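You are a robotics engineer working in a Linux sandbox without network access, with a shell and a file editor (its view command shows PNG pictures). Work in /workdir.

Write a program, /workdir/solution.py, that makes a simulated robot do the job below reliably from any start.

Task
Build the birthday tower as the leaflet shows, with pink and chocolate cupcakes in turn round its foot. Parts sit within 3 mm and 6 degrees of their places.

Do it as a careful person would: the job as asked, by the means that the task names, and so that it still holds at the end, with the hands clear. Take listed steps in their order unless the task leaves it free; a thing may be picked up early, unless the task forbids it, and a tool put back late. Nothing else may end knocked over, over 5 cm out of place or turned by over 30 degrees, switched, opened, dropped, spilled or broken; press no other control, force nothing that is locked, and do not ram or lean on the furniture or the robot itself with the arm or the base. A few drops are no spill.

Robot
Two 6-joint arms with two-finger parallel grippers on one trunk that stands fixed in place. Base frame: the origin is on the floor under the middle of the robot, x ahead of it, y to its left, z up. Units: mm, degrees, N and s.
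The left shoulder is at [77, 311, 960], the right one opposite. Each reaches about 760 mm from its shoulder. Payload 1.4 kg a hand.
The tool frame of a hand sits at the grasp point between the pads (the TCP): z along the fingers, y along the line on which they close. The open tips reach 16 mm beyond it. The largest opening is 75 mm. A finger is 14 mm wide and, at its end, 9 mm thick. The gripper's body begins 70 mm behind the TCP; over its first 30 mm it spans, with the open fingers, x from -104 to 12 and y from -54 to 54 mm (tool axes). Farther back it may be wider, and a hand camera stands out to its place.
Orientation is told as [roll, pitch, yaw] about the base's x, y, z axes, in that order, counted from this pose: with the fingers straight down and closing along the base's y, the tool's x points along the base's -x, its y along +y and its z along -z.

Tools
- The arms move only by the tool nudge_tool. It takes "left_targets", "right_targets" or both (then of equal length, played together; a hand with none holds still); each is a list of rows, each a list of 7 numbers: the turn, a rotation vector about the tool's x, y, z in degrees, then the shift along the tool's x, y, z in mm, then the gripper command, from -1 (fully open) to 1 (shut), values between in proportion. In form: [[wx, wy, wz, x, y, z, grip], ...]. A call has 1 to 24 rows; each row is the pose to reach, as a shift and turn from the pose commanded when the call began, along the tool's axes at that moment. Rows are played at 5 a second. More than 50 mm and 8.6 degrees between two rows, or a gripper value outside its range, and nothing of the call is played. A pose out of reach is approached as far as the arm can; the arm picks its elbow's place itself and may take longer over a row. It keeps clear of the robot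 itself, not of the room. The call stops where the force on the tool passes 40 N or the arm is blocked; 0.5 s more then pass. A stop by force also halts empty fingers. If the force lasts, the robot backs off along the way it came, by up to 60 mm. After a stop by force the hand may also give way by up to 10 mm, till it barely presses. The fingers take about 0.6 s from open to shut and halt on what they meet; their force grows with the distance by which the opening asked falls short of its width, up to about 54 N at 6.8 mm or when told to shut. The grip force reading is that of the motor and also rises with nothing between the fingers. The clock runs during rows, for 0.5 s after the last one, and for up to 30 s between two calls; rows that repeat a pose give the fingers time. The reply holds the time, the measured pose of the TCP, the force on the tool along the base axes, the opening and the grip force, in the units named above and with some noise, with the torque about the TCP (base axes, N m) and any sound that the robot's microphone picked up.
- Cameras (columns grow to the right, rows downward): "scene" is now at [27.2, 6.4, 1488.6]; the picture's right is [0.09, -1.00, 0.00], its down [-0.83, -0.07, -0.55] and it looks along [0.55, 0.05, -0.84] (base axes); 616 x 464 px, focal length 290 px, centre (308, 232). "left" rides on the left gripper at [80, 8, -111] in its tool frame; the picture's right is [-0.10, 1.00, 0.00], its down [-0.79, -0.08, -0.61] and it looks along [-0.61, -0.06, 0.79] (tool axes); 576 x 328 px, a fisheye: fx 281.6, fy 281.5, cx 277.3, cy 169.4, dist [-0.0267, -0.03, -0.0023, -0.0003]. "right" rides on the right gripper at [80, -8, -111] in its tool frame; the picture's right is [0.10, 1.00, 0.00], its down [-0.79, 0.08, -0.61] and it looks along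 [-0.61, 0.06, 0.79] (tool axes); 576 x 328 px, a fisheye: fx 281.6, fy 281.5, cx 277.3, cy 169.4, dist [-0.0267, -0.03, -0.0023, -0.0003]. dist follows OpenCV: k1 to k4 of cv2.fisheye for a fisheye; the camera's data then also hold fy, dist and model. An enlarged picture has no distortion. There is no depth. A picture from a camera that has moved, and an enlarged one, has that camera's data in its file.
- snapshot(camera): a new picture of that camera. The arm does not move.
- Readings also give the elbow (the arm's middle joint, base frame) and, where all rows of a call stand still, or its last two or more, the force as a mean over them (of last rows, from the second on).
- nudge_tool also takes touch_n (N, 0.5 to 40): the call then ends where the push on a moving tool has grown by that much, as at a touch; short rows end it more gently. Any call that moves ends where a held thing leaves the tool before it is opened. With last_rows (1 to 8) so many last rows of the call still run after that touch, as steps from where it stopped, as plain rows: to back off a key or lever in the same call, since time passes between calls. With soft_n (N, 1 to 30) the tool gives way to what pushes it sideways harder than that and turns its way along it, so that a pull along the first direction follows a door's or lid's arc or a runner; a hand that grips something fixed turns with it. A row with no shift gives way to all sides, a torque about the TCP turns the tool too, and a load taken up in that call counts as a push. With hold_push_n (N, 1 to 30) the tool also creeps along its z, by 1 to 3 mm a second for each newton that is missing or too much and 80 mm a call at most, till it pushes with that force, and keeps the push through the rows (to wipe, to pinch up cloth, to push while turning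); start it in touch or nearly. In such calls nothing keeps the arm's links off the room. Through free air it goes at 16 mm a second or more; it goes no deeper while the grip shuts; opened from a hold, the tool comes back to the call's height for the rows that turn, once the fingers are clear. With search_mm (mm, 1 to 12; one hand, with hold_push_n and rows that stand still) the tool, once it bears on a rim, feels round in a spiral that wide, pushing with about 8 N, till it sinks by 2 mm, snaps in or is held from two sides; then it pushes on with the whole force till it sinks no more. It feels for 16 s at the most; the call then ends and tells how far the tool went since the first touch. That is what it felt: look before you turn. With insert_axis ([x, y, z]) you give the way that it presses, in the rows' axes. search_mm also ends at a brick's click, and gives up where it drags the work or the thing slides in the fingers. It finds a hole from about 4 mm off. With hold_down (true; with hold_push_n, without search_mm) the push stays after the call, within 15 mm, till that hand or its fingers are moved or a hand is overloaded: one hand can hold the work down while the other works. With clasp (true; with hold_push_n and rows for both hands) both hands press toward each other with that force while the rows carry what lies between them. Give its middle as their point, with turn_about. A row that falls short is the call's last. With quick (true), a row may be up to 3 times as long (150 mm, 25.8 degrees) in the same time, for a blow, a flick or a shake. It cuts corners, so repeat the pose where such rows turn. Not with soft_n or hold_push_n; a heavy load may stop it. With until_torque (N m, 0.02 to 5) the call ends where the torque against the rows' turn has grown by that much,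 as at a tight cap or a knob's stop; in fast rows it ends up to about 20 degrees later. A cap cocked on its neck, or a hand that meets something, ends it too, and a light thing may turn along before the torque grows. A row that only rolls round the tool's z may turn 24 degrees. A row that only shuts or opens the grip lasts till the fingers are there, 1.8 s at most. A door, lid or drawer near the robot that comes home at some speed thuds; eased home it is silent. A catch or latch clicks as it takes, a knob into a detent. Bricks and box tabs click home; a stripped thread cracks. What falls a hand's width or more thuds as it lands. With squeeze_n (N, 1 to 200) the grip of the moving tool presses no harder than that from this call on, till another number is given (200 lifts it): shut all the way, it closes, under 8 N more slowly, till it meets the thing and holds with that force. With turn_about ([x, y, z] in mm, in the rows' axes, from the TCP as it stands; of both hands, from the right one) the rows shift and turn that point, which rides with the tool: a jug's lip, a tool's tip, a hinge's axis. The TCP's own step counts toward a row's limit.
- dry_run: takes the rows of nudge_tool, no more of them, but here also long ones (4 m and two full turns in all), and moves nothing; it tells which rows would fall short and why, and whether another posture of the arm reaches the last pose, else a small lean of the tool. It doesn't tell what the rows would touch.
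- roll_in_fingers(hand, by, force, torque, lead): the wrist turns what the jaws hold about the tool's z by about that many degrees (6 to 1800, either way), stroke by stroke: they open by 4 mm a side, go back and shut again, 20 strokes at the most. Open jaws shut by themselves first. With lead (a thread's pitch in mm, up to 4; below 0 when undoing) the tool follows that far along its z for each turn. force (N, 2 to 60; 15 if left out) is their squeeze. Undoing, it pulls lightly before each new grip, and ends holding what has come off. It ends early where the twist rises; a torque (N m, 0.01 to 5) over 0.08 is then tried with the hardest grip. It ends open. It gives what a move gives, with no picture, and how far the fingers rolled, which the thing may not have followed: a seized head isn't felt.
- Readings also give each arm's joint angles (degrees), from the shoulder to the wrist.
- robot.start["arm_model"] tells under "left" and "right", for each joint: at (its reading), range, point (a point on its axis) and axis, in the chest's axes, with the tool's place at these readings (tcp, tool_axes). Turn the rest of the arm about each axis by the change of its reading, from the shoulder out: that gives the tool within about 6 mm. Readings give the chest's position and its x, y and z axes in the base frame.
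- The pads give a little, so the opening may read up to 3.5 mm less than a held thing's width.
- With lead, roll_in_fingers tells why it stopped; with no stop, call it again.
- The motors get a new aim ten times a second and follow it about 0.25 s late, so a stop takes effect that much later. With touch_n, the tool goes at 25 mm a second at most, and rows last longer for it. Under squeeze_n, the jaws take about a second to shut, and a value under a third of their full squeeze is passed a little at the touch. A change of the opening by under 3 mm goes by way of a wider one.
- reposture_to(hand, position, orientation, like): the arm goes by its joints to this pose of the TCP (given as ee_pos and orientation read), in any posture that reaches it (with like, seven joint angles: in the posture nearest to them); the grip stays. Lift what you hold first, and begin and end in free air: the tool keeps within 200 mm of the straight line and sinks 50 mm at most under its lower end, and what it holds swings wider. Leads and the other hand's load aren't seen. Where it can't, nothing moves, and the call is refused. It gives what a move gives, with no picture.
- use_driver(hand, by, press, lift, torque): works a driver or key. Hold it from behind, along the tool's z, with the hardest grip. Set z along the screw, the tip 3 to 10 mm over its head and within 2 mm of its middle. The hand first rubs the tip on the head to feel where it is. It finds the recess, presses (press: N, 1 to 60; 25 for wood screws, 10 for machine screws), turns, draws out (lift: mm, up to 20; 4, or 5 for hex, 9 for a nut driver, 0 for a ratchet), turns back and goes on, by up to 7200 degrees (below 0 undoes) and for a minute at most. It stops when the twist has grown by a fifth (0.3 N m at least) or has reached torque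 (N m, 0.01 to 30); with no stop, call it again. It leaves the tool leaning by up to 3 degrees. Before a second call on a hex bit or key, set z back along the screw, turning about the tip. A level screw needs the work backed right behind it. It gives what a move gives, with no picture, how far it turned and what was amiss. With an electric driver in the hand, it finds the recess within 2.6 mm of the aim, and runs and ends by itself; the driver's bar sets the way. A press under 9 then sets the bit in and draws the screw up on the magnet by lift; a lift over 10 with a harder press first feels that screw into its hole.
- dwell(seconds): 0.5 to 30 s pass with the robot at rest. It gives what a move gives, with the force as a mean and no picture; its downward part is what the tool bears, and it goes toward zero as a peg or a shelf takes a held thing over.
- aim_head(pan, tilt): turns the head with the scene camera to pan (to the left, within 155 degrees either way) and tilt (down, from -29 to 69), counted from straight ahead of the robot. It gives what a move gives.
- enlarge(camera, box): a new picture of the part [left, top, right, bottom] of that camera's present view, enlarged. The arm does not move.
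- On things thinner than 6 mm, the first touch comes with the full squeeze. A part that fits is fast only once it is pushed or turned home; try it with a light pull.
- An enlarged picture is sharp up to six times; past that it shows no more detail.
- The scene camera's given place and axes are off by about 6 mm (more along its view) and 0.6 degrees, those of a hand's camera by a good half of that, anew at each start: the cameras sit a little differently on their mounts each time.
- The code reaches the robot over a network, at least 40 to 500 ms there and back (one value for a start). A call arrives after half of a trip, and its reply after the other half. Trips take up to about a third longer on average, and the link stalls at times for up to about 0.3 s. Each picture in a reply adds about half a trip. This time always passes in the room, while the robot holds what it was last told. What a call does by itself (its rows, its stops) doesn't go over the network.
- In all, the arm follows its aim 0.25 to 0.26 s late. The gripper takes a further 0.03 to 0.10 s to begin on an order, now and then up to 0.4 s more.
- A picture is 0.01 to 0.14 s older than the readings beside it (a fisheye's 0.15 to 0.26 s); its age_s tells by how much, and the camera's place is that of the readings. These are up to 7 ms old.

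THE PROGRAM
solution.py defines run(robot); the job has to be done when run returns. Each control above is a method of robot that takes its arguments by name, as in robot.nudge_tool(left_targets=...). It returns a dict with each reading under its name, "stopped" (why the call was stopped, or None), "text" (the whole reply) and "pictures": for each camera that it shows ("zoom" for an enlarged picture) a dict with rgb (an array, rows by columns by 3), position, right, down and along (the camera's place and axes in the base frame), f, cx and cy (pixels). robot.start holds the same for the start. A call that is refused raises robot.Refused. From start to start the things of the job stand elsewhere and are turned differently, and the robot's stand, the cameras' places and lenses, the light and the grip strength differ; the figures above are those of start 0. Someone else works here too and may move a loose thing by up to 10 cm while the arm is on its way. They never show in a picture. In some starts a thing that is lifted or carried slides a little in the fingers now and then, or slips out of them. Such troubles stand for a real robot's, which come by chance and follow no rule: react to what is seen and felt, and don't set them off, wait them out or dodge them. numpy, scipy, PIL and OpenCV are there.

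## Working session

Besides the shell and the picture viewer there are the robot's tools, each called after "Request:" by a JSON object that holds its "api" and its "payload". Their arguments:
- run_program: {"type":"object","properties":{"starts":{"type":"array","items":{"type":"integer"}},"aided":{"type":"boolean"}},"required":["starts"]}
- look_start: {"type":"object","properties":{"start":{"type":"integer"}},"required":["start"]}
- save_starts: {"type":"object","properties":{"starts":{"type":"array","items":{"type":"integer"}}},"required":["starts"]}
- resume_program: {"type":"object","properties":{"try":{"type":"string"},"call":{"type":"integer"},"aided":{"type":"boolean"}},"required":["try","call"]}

Start 0 reads:
time: 0.0
left_ee_pos: [264.4, 458.8, 1024.3]
left_orientation: [0.9, -0.3, 0.1]
left_force: [-0.2, -0.7, 0.1]
left_wrist_torque: [0.0, 0.0, 0.0]
left_finger_gap: 74.9
left_grasp_force: 0.0
left_joint angles: [-32.3, 5.0, 0.0, 89.2, 85.0, 90.6, -32.2]
left_elbow: [94.4, 320.7, 1223.2]
right_ee_pos: [261.7, -465.6, 965.8]
right_orientation: [-0.7, 0.1, -0.1]
right_force: [0.4, 0.2, 0.2]
right_wrist_torque: [0.0, 0.03, 0.0]
right_finger_gap: 75.1
right_grasp_force: 0.0
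right_joint angles: [-33.7, 5.1, 0.0, 102.5, 72.2, 90.6, -33.6]
right_elbow: [96.4, -324.1, 1221.0]
chest position: [0.0, -0.1, 959.9]
chest axes: [[1.0, 0.0, 0.0], [0.0, 1.0, 0.0], [0.0, 0.0, 1.0]]
head pan, tilt: [5.0, 56.7]
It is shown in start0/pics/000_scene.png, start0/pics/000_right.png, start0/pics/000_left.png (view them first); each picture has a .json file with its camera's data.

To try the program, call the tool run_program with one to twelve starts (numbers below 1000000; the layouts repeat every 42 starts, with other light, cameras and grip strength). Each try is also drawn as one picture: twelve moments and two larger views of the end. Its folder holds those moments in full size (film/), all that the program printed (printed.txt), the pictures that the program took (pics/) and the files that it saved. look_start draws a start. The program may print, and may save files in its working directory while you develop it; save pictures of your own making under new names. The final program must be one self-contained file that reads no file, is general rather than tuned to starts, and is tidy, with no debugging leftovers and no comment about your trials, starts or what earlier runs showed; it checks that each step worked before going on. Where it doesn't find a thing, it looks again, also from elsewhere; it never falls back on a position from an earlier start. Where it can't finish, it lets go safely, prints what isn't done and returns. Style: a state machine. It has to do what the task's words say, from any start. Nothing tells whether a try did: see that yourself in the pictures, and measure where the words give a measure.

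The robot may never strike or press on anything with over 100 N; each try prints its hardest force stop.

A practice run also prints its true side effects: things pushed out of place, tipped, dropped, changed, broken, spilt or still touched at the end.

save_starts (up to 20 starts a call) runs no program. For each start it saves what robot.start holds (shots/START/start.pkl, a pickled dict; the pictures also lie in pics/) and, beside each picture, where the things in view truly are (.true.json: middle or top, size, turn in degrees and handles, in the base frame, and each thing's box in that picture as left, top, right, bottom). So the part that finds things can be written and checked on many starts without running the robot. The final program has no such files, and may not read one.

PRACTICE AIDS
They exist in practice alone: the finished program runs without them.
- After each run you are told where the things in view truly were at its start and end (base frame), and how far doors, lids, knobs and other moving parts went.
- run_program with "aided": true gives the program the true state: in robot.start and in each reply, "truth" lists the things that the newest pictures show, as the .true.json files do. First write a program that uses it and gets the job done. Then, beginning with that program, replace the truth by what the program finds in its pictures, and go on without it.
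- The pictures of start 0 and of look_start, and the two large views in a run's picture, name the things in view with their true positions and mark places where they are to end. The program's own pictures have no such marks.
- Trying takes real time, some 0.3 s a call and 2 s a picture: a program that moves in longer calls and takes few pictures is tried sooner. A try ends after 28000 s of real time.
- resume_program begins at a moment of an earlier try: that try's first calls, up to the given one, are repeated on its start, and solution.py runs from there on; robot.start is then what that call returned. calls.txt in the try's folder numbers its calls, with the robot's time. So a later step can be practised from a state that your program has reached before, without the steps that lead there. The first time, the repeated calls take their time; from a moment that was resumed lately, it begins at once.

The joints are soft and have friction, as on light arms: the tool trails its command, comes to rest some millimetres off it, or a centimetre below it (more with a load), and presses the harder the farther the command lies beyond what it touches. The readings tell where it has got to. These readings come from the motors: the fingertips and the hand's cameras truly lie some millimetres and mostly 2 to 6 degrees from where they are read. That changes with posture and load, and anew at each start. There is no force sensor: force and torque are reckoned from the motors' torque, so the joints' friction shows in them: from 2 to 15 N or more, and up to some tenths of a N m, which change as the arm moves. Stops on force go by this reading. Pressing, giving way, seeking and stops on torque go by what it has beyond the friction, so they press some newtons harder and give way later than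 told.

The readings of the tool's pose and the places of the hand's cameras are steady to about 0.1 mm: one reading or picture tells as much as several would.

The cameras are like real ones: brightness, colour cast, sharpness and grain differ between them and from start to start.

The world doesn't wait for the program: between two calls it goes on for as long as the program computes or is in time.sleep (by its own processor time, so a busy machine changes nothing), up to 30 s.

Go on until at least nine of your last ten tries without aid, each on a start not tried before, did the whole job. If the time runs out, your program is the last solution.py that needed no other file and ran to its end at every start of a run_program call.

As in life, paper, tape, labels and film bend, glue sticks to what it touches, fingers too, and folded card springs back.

```bash
cd /workdir; ls -laR . | head -50; cat start0/pics/*.json; nproc; free -g
```

```text
.:
total 16
drwxr-xr-x  4 agent agent 4096 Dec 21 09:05 .
drwxr-xr-x 22 root  root  4096 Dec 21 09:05 ..
drwxr-xr-x  2 agent agent 4096 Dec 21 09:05 pics
drwxr-xr-x  3 agent agent 4096 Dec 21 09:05 start0

./pics:
total 8
drwxr-xr-x 2 agent agent 4096 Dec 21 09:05 .
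drwxr-xr-x 4 agent agent 4096 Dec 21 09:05 ..

./start0:
total 12
drwxr-xr-x 3 agent agent 4096 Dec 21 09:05 .
drwxr-xr-x 4 agent agent 4096 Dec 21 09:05 ..
drwxr-xr-x 2 agent agent 4096 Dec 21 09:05 pics

./start0/pics:
total 932
drwxr-xr-x 2 agent agent   4096 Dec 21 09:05 .
drwxr-xr-x 3 agent agent   4096 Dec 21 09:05 ..
-rw-r--r-- 1 agent agent    274 Jan  1  1970 000_left.json
-rw-r--r-- 1 agent agent 260596 Jan  1  1970 000_left.png
-rw-r--r-- 1 agent agent    275 Jan  1  1970 000_right.json
-rw-r--r-- 1 agent agent 265259 Jan  1  1970 000_right.png
-rw-r--r-- 1 agent agent    190 Jan  1  1970 000_scene.json
-rw-r--r-- 1 agent agent 404257 Jan  1  1970 000_scene.png
{"position": [182.8, 464.1, 1134.3], "right": [0.0959, 0.9952, 0.0175], "down": [0.7839, -0.0863, 0.6148], "along": [0.6134, -0.0453, -0.7885], "f": 281.6, "cx": 277.3, "cy": 169.4, "fy": 281.5, "dist": [-0.0267, -0.03, -0.0023, -0.0003], "model": "fisheye", "age_s": 0.251}{"position": [181.9, -472.1, 1077.3], "right": [-0.0968, 0.9952, -0.0104], "down": [0.7882, 0.0831, 0.6098], "along": [0.6078, 0.0508, -0.7926], "f": 281.6, "cx": 277.3, "cy": 169.4, "fy": 281.5, "dist": [-0.0267, -0.03, -0.0023, -0.0003], "model": "fisheye", "age_s": 0.239}{"position": [27.2, 6.4, 1488.6], "right": [0.0873, -0.9962, 0.0], "down": [-0.8328, -0.073, -0.5487], "along": [0.5466, 0.0479, -0.836], "f": 290.3, "cx": 308.0, "cy": 232.0, "age_s": 0.04}2
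               total        used        free      shared  buff/cache   available
Mem:               3           0           3           0           0           3
Swap:              0           0           0
```

View /workdir/start0/pics/000_scene.png

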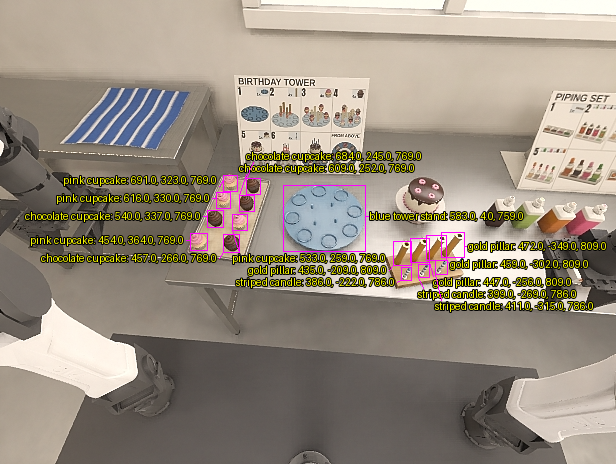

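View /workdir/start0/pics/000_left.png

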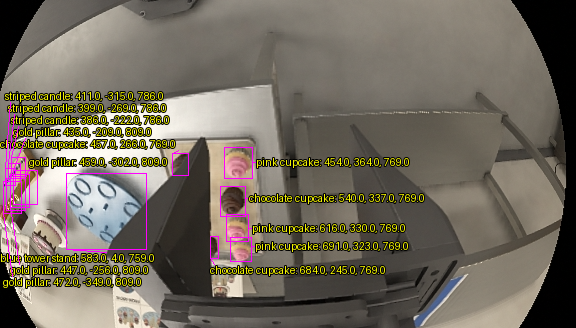

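View /workdir/start0/pics/000_right.png

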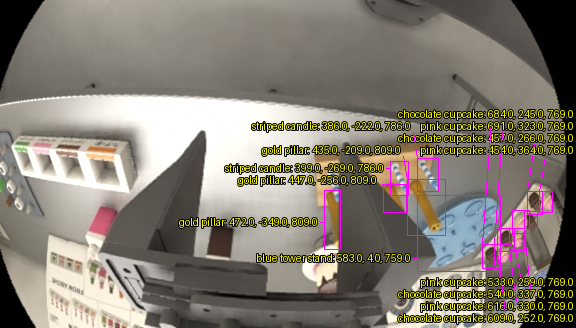

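```bash
cd /workdir; cat > solution.py <<'EOF'
def run(robot):
    s = robot.start
    for k, v in s.items():
        if k != 'pictures':
            print(k, v)
    for box in ([230,70,370,175],[232,72,302,125],[298,72,368,125],[232,115,302,170],[298,115,368,170],[275,175,375,260],[185,165,285,265],[385,225,475,295],[385,165,455,225]):
        r = robot.enlarge(camera='scene', box=box)
        print(r['text'])
        print({k:(v if k!='rgb' else v.shape) for k,v in r['pictures']['zoom'].items()})
EOF
```

```text
(no output)
```

Request:
{"api": "run_program", "payload": {"starts": [0], "aided": true}}

```text
start 0: the program ran to its end; ended at 1 s after 9 calls; force stops 0; side effects: none; picture: runs/001_start0/film.png
truly, at the start (base frame, mm): blue tower stand middle [583.0, 4.0, 759.0], turned -78.0 degrees; pink cupcake middle [454.0, 364.0, 769.0], turned 49.0 degrees; chocolate cupcake middle [457.0, 266.0, 769.0], turned 42.0 degrees; pink cupcake middle [533.0, 259.0, 769.0], turned 89.0 degrees; chocolate cupcake middle [540.0, 337.0, 769.0], turned 136.0 degrees; pink cupcake middle [616.0, 330.0, 769.0], turned -177.0 degrees; chocolate cupcake middle [609.0, 252.0, 769.0], turned -130.0 degrees; pink cupcake middle [691.0, 323.0, 769.0], turned -83.0 degrees; chocolate cupcake middle [684.0, 245.0, 769.0], turned -36.0 degrees; gold pillar middle [435.0, -209.0, 809.0], turned -75.0 degrees; striped candle middle [386.0, -222.0, 786.0], turned -75.0 degrees; gold pillar middle [447.0, -256.0, 809.0], turned -75.0 degrees; striped candle middle [399.0, -269.0, 786.0], turned -75.0 degrees; gold pillar middle [459.0, -302.0, 809.0], turned -75.0 degrees; striped candle middle [411.0, -315.0, 786.0], turned -75.0 degrees; gold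 pillar middle [472.0, -349.0, 809.0], turned -75.0 degrees
truly, at the end (base frame, mm): blue tower stand middle [583.0, 4.0, 759.0], turned -78.0 degrees; pink cupcake middle [454.0, 364.0, 769.0], turned 49.0 degrees; chocolate cupcake middle [457.0, 266.0, 769.0], turned 42.0 degrees; pink cupcake middle [533.0, 259.0, 769.0], turned 89.0 degrees; chocolate cupcake middle [540.0, 337.0, 769.0], turned 136.0 degrees; pink cupcake middle [616.0, 330.0, 769.0], turned -177.0 degrees; chocolate cupcake middle [609.0, 252.0, 769.0], turned -130.0 degrees; pink cupcake middle [691.0, 323.0, 769.0], turned -83.0 degrees; chocolate cupcake middle [684.0, 245.0, 769.0], turned -36.0 degrees; gold pillar middle [435.0, -209.0, 809.0], turned -75.0 degrees; striped candle middle [386.0, -222.0, 786.0], turned -75.0 degrees; gold pillar middle [447.0, -256.0, 809.0], turned -75.0 degrees; striped candle middle [399.0, -269.0, 786.0], turned -75.0 degrees; gold pillar middle [459.0, -302.0, 809.0], turned -75.0 degrees; striped candle middle [411.0, -315.0, 786.0], turned -75.0 degrees; gold pillar middle [472.0, -349.0, 809.0], turned -75.0 degrees
f': 1277.4, 'cx': 343.2, 'cy': 713.8, 'age_s': 0.05, 'rgb': (464, 616, 3)}
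8.76 times; it has an f, cx and cy of its own
{'position': array([  27.2,    6.4, 1488.6]), 'right': array([ 0.0873, -0.9962,  0.    ]), 'down': array([-0.8328, -0.073 , -0.5487]), 'along': array([ 0.5466,  0.0479, -0.836 ]), 'f': 2541.7, 'cx': 666.9, 'cy': 1400.8, 'age_s': 0.027, 'rgb': (464, 616, 3)}
8.76 times; it has an f, cx and cy of its own
{'position': array([  27.2,    6.4, 1488.6]), 'right': array([ 0.0873, -0.9962,  0.    ]), 'down': array([-0.8328, -0.073 , -0.5487]), 'along': array([ 0.5466,  0.0479, -0.836 ]), 'f': 2541.7, 'cx': 89.1, 'cy': 1400.8, 'age_s': 0.051, 'rgb': (464, 616, 3)}
8.44 times; it has an f, cx and cy of its own
{'position': array([  27.2,    6.4, 1488.6]), 'right': array([ 0.0873, -0.9962,  0.    ]), 'down': array([-0.8328, -0.073 , -0.5487]), 'along': array([ 0.5466,  0.0479, -0.836 ]), 'f': 2449.3, 'cx': 653.9, 'cy': 987.1, 'age_s': 0.031, 'rgb': (464, 616, 3)}
8.44 times; it has an f, cx and cy of its own
{'position': array([  27.2,    6.4, 1488.6]), 'right': array([ 0.0873, -0.9962,  0.    ]), 'down': array([-0.8328, -0.073 , -0.5487]), 'along': array([ 0.5466,  0.0479, -0.836 ]), 'f': 2449.3, 'cx': 97.1, 'cy': 987.1, 'age_s': 0.044, 'rgb': (464, 616, 3)}
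5.46 times; it has an f, cx and cy of its own
{'position': array([  27.2,    6.4, 1488.6]), 'right': array([ 0.0873, -0.9962,  0.    ]), 'down': array([-0.8328, -0.073 , -0.5487]), 'along': array([ 0.5466,  0.0479, -0.836 ]), 'f': 1584.9, 'cx': 215.2, 'cy': 311.2, 'age_s': 0.035, 'rgb': (464, 616, 3)}
4.64 times; it has an f, cx and cy of its own
{'position': array([  27.2,    6.4, 1488.6]), 'right': array([ 0.0873, -0.9962,  0.    ]), 'down': array([-0.8328, -0.073 , -0.5487]), 'along': array([ 0.5466,  0.0479, -0.836 ]), 'f': 1347.1, 'cx': 646.7, 'cy': 310.9, 'age_s': 0.038, 'rgb': (464, 616, 3)}
6.63 times; it has an f, cx and cy of its own
{'position': array([  27.2,    6.4, 1488.6]), 'right': array([ 0.0873, -0.9962,  0.    ]), 'down': array([-0.8328, -0.073 , -0.5487]), 'along': array([ 0.5466,  0.0479, -0.836 ]), 'f': 1924.5, 'cx': -500.7, 'cy': 46.4, 'age_s': 0.052, 'rgb': (464, 616, 3)}
7.73 times; it has an f, cx and cy of its own
{'position': array([  27.2,    6.4, 1488.6]), 'right': array([ 0.0873, -0.9962,  0.    ]), 'down': array([-0.8328, -0.073 , -0.5487]), 'along': array([ 0.5466,  0.0479, -0.836 ]), 'f': 2245.2, 'cx': -558.1, 'cy': 518.1, 'age_s': 0.042, 'rgb': (464, 616, 3)}
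```

Request:
{"api": "save_starts", "payload": {"starts": [0,1,2,3,4,5,6,7,8,9,10,11,12,13,14,15,16,17,18,19]}}

```text
shots/0: start.pkl, pics/000_scene.true.json, pics/000_right.true.json, pics/000_left.true.json
shots/1: start.pkl, pics/000_scene.true.json, pics/000_right.true.json, pics/000_left.true.json
shots/2: start.pkl, pics/000_scene.true.json, pics/000_right.true.json, pics/000_left.true.json
shots/3: start.pkl, pics/000_scene.true.json, pics/000_right.true.json, pics/000_left.true.json
shots/4: start.pkl, pics/000_scene.true.json, pics/000_right.true.json, pics/000_left.true.json
shots/5: start.pkl, pics/000_scene.true.json, pics/000_right.true.json, pics/000_left.true.json
shots/6: start.pkl, pics/000_scene.true.json, pics/000_right.true.json, pics/000_left.true.json
shots/7: start.pkl, pics/000_scene.true.json, pics/000_right.true.json, pics/000_left.true.json
shots/8: start.pkl, pics/000_scene.true.json, pics/000_right.true.json, pics/000_left.true.json
shots/9: start.pkl, pics/000_scene.true.json, pics/000_right.true.json, pics/000_left.true.json
shots/10: start.pkl, pics/000_scene.true.json, pics/000_right.true.json, pics/000_left.true.json
shots/11: start.pkl, pics/000_scene.true.json, pics/000_right.true.json, pics/000_left.true.json
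shots/12: start.pkl, pics/000_scene.true.json, pics/000_right.true.json, pics/000_left.true.json
shots/13: start.pkl, pics/000_scene.true.json, pics/000_right.true.json, pics/000_left.true.json
shots/14: start.pkl, pics/000_scene.true.json, pics/000_right.true.json, pics/000_left.true.json
shots/15: start.pkl, pics/000_scene.true.json, pics/000_right.true.json, pics/000_left.true.json
shots/16: start.pkl, pics/000_scene.true.json, pics/000_right.true.json, pics/000_left.true.json
shots/17: start.pkl, pics/000_scene.true.json, pics/000_right.true.json, pics/000_left.true.json
shots/18: start.pkl, pics/000_scene.true.json, pics/000_right.true.json, pics/000_left.true.json
shots/19: start.pkl, pics/000_scene.true.json, pics/000_right.true.json, pics/000_left.true.json
```

```bash
cd /workdir; ls -R runs/001_start0 | head -60; cat runs/001_start0/printed.txt | head -40 | cut -c1-6000; cat runs/001_start0/calls.txt
```

```text
runs/001_start0:
calls.txt
film
film.png
pics
printed.txt
solution.py

runs/001_start0/film:
00_0s.png
01_0s.png
02_0s.png
03_0s.png
04_0s.png
05_0s.png
06_1s.png
07_1s.png
08_1s.png
09_1s.png
10_1s.png
11_1s.png

runs/001_start0/pics:
000_left.json
000_left.png
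000_right.json
000_right.png
000_scene.json
000_scene.png
001_zoom.json
001_zoom.png
002_zoom.json
002_zoom.png
003_zoom.json
003_zoom.png
004_zoom.json
004_zoom.png
005_zoom.json
005_zoom.png
006_zoom.json
006_zoom.png
007_zoom.json
007_zoom.png
008_zoom.json
008_zoom.png
009_zoom.json
009_zoom.png
stopped None
text time: 0.0
left_ee_pos: [264.4, 458.8, 1024.3]
left_orientation: [0.9, -0.3, 0.1]
left_force: [-0.2, -0.7, 0.1]
left_wrist_torque: [0.0, 0.0, 0.0]
left_finger_gap: 74.9
left_grasp_force: 0.0
left_joint angles: [-32.3, 5.0, 0.0, 89.2, 85.0, 90.6, -32.2]
left_elbow: [94.4, 320.7, 1223.2]
right_ee_pos: [261.7, -465.6, 965.8]
right_orientation: [-0.7, 0.1, -0.1]
right_force: [0.4, 0.2, 0.2]
right_wrist_torque: [0.0, 0.03, 0.0]
right_finger_gap: 75.1
right_grasp_force: 0.0
right_joint angles: [-33.7, 5.1, 0.0, 102.5, 72.2, 90.6, -33.6]
right_elbow: [96.4, -324.1, 1221.0]
chest position: [0.0, -0.1, 959.9]
chest axes: [[1.0, 0.0, 0.0], [0.0, 1.0, 0.0], [0.0, 0.0, 1.0]]
head pan, tilt: [5.0, 56.7]
time 0.0
left_ee_pos [264.4, 458.8, 1024.3]
left_orientation [0.9, -0.3, 0.1]
left_force [-0.2, -0.7, 0.1]
left_wrist_torque [0.0, 0.0, 0.0]
left_finger_gap 74.9
left_grasp_force 0.0
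left_joint angles [-32.3, 5.0, 0.0, 89.2, 85.0, 90.6, -32.2]
left_elbow [94.4, 320.7, 1223.2]
right_ee_pos [261.7, -465.6, 965.8]
right_orientation [-0.7, 0.1, -0.1]
right_force [0.4, 0.2, 0.2]
right_wrist_torque [0.0, 0.03, 0.0]
right_finger_gap 75.1
right_grasp_force 0.0
right_joint angles [-33.7, 5.1, 0.0, 102.5, 72.2, 90.6, -33.6]
right_elbow [96.4, -324.1, 1221.0]
chest position [0.0, -0.1, 959.9]
chest axes [[1.0, 0.0, 0.0], [0.0, 1.0, 0.0], [0.0, 0.0, 1.0]]
1 0.1 s enlarge
2 0.2 s enlarge
3 0.3 s enlarge
4 0.4 s enlarge
5 0.5 s enlarge
6 0.6 s enlarge
7 0.6 s enlarge
8 0.7 s enlarge
9 0.8 s enlarge
```

View /workdir/runs/001_start0/film.png

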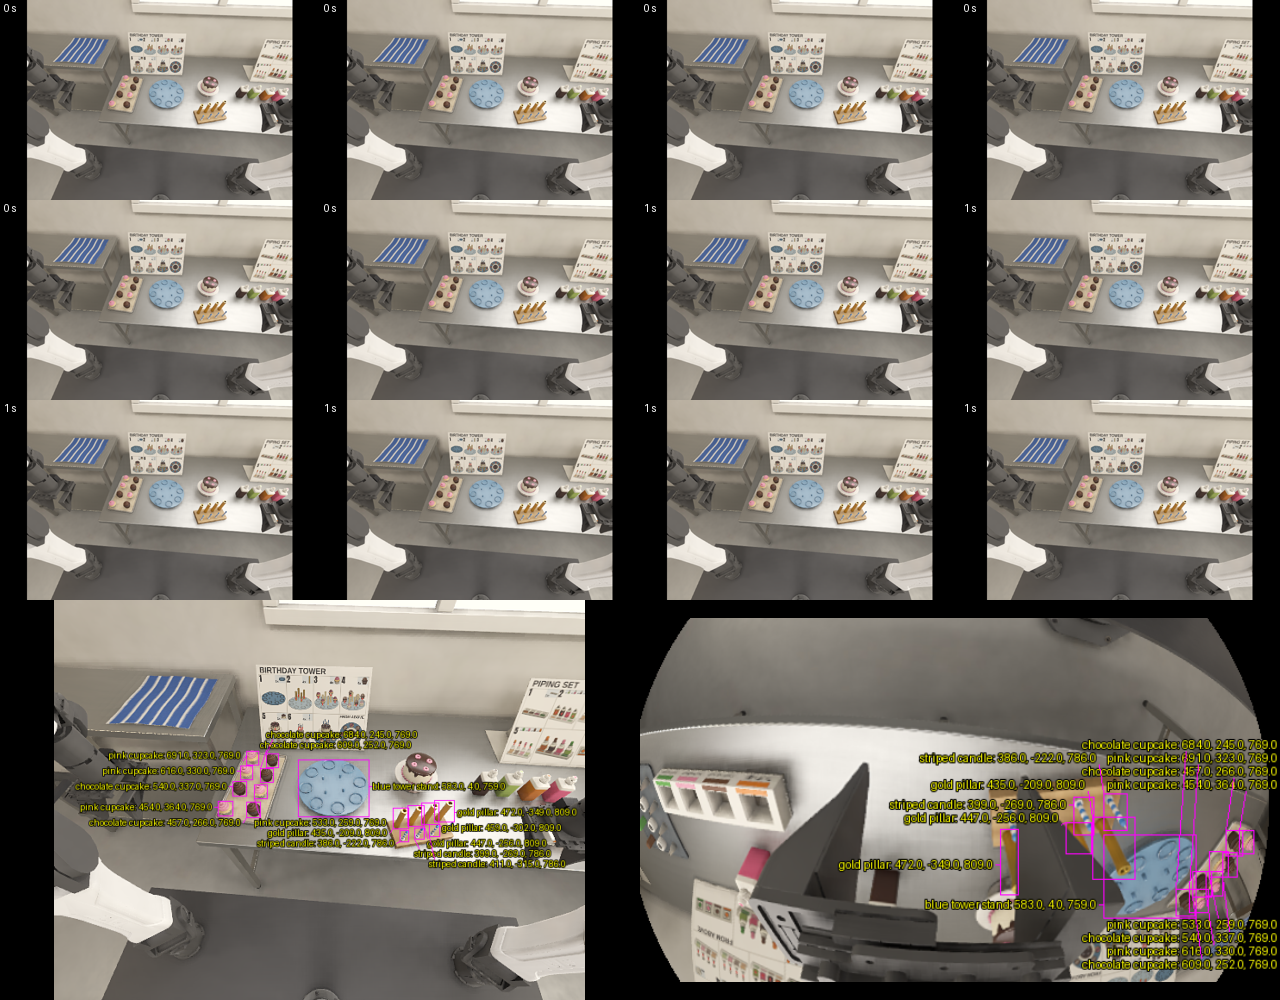

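```bash
cd /workdir; mkdir -p tmp; cat > mont.py <<'EOF'
import sys
from PIL import Image
def mont(files, out, cols=2, scale=1.0):
    ims=[Image.open(f).convert('RGB') if isinstance(f,str) else Image.fromarray(f) for f in files]
    ims=[i.resize((int(i.width*scale),int(i.height*scale)),Image.LANCZOS) for i in ims]
    w=max(i.width for i in ims);h=max(i.height for i in ims)
    rows=(len(ims)+cols-1)//cols
    M=Image.new('RGB',(w*cols,h*rows))
    for k,i in enumerate(ims): M.paste(i,((k%cols)*w,(k//cols)*h))
    M.save(out)
if __name__=='__main__':
    mont(sys.argv[4:],sys.argv[1],int(sys.argv[2]),float(sys.argv[3]))
EOF
P=runs/001_start0/pics; python3 mont.py tmp/a.png 2 1.2 $P/00[2345]_zoom.png; python3 mont.py tmp/b.png 2 1.2 $P/00[6789]_zoom.png; tail -n +41 runs/001_start0/printed.txt | head -8 | cut -c1-7000; cat shots/0/pics/000_scene.true.json | head -c 3000
```

```text
head pan, tilt [5.0, 56.7]
truth [{'name': 'blue tower stand', 'centre': [583.0, 4.0, 759.0], 'size': [256.0, 256.0, 38.0], 'yaw': -78.0, 'tilt': 0, 'foot_top_z': [740.0, 778.0]}, {'name': 'pink cupcake', 'centre': [454.0, 364.0, 769.0], 'size': [46.0, 46.0, 51.0], 'yaw': 49.0, 'tilt': 0, 'foot_top_z': [744.0, 795.0]}, {'name': 'chocolate cupcake', 'centre': [457.0, 266.0, 769.0], 'size': [46.0, 46.0, 51.0], 'yaw': 42.0, 'tilt': 0, 'foot_top_z': [744.0, 795.0]}, {'name': 'pink cupcake', 'centre': [533.0, 259.0, 769.0], 'size': [46.0, 46.0, 51.0], 'yaw': 89.0, 'tilt': 0, 'foot_top_z': [744.0, 795.0]}, {'name': 'chocolate cupcake', 'centre': [540.0, 337.0, 769.0], 'size': [46.0, 46.0, 51.0], 'yaw': 136.0, 'tilt': 0, 'foot_top_z': [744.0, 795.0]}, {'name': 'pink cupcake', 'centre': [616.0, 330.0, 769.0], 'size': [46.0, 46.0, 51.0], 'yaw': -177.0, 'tilt': 0, 'foot_top_z': [744.0, 795.0]}, {'name':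 'chocolate cupcake', 'centre': [609.0, 252.0, 769.0], 'size': [46.0, 46.0, 51.0], 'yaw': -130.0, 'tilt': 0, 'foot_top_z': [744.0, 795.0]}, {'name': 'pink cupcake', 'centre': [691.0, 323.0, 769.0], 'size': [46.0, 46.0, 51.0], 'yaw': -83.0, 'tilt': 0, 'foot_top_z': [744.0, 795.0]}, {'name': 'chocolate cupcake', 'centre': [684.0, 245.0, 769.0], 'size': [46.0, 46.0, 51.0], 'yaw': -36.0, 'tilt': 0, 'foot_top_z': [744.0, 795.0]}, {'name': 'gold pillar', 'centre': [435.0, -209.0, 809.0], 'size': [20.0, 20.0, 95.0], 'yaw': -75.0, 'tilt': 0, 'foot_top_z': [762.0, 857.0]}, {'name': 'striped candle', 'centre': [386.0, -222.0, 786.0], 'size': [14.0, 14.0, 83.0], 'yaw': -75.0, 'tilt': 0, 'foot_top_z': [745.0, 828.0]}, {'name': 'gold pillar', 'centre': [447.0, -256.0, 809.0], 'size': [20.0, 20.0, 95.0], 'yaw': -75.0, 'tilt': 0, 'foot_top_z': [762.0, 857.0]}, {'name': 'striped candle', 'centre': [399.0, -269.0, 786.0], 'size': [14.0, 14.0, 83.0], 'yaw': -75.0, 'tilt': 0, 'foot_top_z': [745.0, 828.0]}, {'name': 'gold pillar', 'centre': [459.0, -302.0, 809.0], 'size': [20.0, 20.0, 95.0], 'yaw': -75.0, 'tilt': 0, 'foot_top_z': [762.0, 857.0]}, {'name': 'striped candle', 'centre': [411.0, -315.0, 786.0], 'size': [14.0, 14.0, 83.0], 'yaw': -75.0, 'tilt': 0, 'foot_top_z': [745.0, 828.0]}, {'name': 'gold pillar', 'centre': [472.0, -349.0, 809.0], 'size': [20.0, 20.0, 95.0], 'yaw': -75.0, 'tilt': 0, 'foot_top_z': [762.0, 857.0]}]
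arm_model {'left': {'at': [-32.28, 5.03, 0.0, 89.18, 85.03, 90.6, -32.23], 'range': [[-148.0, 173.0], [-88.0, 118.0], [0.0, 0.0], [2.0, 175.0], [-88.0, 88.0], [2.0, 178.0], [-118.0, 118.0]], 'point': [[60.0, 300.0, -40.9], [76.9, 310.7, 0.0], [76.9, 310.7, 0.0], [96.5, 323.0, 263.0], [306.8, 455.9, 304.8], [341.0, 477.5, 231.4], [307.8, 457.0, 195.5]], 'axis': [[0.0, 0.0, -1.0], [-0.534, 0.8455, 0.0], [0.0, 0.0, 0.0], [-0.534, 0.8455, 0.0], [-0.534, 0.8455, 0.0], [0.8454, 0.534, 0.0133], [-0.0056, -0.0159, 0.9999]], 'slides': [False, False, False, False, False, False, False], 'tcp': [264.5, 459.0, 64.3], 'tool_axes': [[-1.0, -0.0009, -0.0057], [-0.001, 0.9999, 0.0159], [0.0056, 0.0159, -0.9999]]}, 'right': {'at': [-33.65, 5.09, 0.0, 102.47, 72.15, 90.59, -33.57], 'range': [[-148.0, 173.0], [-88.0, 118.0], [0.0, 0.0], [2.0, 175.0], [-88.0, 88.0], [2.0, 178.0], [-118.0, 118.0]], 'point': [[60.0, -300.0, -40.9], [76.7, -311.1, 0.0], [76.7, -311.1, 0.0], [96.1, -324.0, 263.0], [305.7, -463.5, 246.3], [338.8, -485.6, 172.5], [305.9, -464.1, 137.0]], 'axis': [[0.0, 0.0, 1.0], [0.5541, 0.8324, 0.0], [0.0, 0.0, 0.0], [0.5541, 0.8324, 0.0], [0.5541, 0.8324, 0.0], [-0.8324, 0.5541, -0.0051], [-0.0014, -0.0114, -0.9999]], 'slides': [False, False, False, False, False, False, False], 'tcp': [261.7, -465.6, 6.0], 'tool_axes': [[-1.0, 0.0015, 0.0014], [0.0015, 0.9999, -0.0114], [-0.0014, -0.0114, -0.9999]]}}
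4.40 times; it has an f, cx and cy of its own
{'position': array([  27.2,    6.4, 1488.6]), 'right': array([ 0.0873, -0.9962,  0.    ]), 'down': array([-0.8328, -0.073 , -0.5487]), 'along': array([ 0.5466,  0.0479, -0.836 ]), 'f': 1277.4, 'cx': 343.2, 'cy': 713.8, 'age_s': 0.05, 'rgb': (464, 616, 3)}
8.76 times; it has an f, cx and cy of its own
{'position': array([  27.2,    6.4, 1488.6]), 'right': array([ 0.0873, -0.9962,  0.    ]), 'down': array([-0.8328, -0.073 , -0.5487]), 'along': array([ 0.5466,  0.0479, -0.836 ]), 'f': 2541.7, 'cx': 666.9, 'cy': 1400.8, 'age_s': 0.027, 'rgb': (464, 616, 3)}
8.76 times; it has an f, cx and cy of its own
{"time_s": 0.0, "things": [{"name": "blue tower stand", "centre": [583.0, 4.0, 759.0], "size": [256.0, 256.0, 38.0], "yaw": -78.0, "tilt": 0, "foot_top_z": [740.0, 778.0], "box": [283, 185, 365, 251]}, {"name": "pink cupcake", "centre": [454.0, 364.0, 769.0], "size": [46.0, 46.0, 51.0], "yaw": 49.0, "tilt": 0, "foot_top_z": [744.0, 795.0], "box": [190, 233, 207, 250]}, {"name": "chocolate cupcake", "centre": [457.0, 266.0, 769.0], "size": [46.0, 46.0, 51.0], "yaw": 42.0, "tilt": 0, "foot_top_z": [744.0, 795.0], "box": [223, 234, 239, 252]}, {"name": "pink cupcake", "centre": [533.0, 259.0, 769.0], "size": [46.0, 46.0, 51.0], "yaw": 89.0, "tilt": 0, "foot_top_z": [744.0, 795.0], "box": [232, 214, 247, 230]}, {"name": "chocolate cupcake", "centre": [540.0, 337.0, 769.0], "size": [46.0, 46.0, 51.0], "yaw": 136.0, "tilt": 0, "foot_top_z": [744.0, 795.0], "box": [207, 210, 223, 227]}, {"name": "pink cupcake", "centre": [616.0, 330.0, 769.0], "size": [46.0, 46.0, 51.0], "yaw": -177.0, "tilt": 0, "foot_top_z": [744.0, 795.0], "box": [216, 192, 230, 208]}, {"name": "chocolate cupcake", "centre": [609.0, 252.0, 769.0], "size": [46.0, 46.0,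 51.0], "yaw": -130.0, "tilt": 0, "foot_top_z": [744.0, 795.0], "box": [239, 195, 254, 211]}, {"name": "pink cupcake", "centre": [691.0, 323.0, 769.0], "size": [46.0, 46.0, 51.0], "yaw": -83.0, "tilt": 0, "foot_top_z": [744.0, 795.0], "box": [223, 175, 237, 191]}, {"name": "chocolate cupcake", "centre": [684.0, 245.0, 769.0], "size": [46.0, 46.0, 51.0], "yaw": -36.0, "tilt": 0, "foot_top_z": [744.0, 795.0], "box": [246, 178, 260, 194]}, {"name": "gold pillar", "centre": [435.0, -209.0, 809.0], "size": [20.0, 20.0, 95.0], "yaw": -75.0, "tilt": 0, "foot_top_z": [762.0, 857.0], "box": [393, 241, 411, 265]}, {"name": "striped candle", "centre": [386.0, -222.0, 786.0], "size": [14.0, 14.0, 83.0], "yaw": -75.0, "tilt": 0, "foot_top_z": [745.0, 828.0], "box": [401, 267, 411, 280]}, {"name": "gold pillar", "centre": [447.0, -256.0, 809.0], "size": [20.0, 20.0, 95.0], "yaw": -75.0, "tilt": 0, "foot_top_z": [762.0, 857.0], "box": [410, 238, 429, 262]}, {"name": "striped candle", "centre": [399.0, -269.0, 786.0], "size": [14.0, 14.0, 83.0], "yaw": -75.0, "tilt": 0, "foot_top_z": [745.0, 828.0], "box": [418, 264, 429, 277]}, {"name": "gold pillar", "centre": [459.0, -302.0, 809.0], "size": [20.0, 20.0, 95.0], "yaw": -75.0, "tilt": 0, "foot_top_z": [762.0, 857.0], "box": [426, 235, 446, 260]}, {"name": "striped candle", "centre": [411.0, -315.0, 786.0], "size": [14.0, 14.0, 83.0], "yaw": -75.0, "tilt": 0, "foot_top_z": [745.0, 828.0], "box": [435, 260, 447, 274]}, {"name": "gold pillar", "centre": [472.0, -349.0, 809.0], "size": [20.0, 20.0, 95.0], "yaw": -75.0, "tilt": 0, "foot_top_z": [762.0, 857.0], "box": [441, 232, 464, 257]}]}
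```

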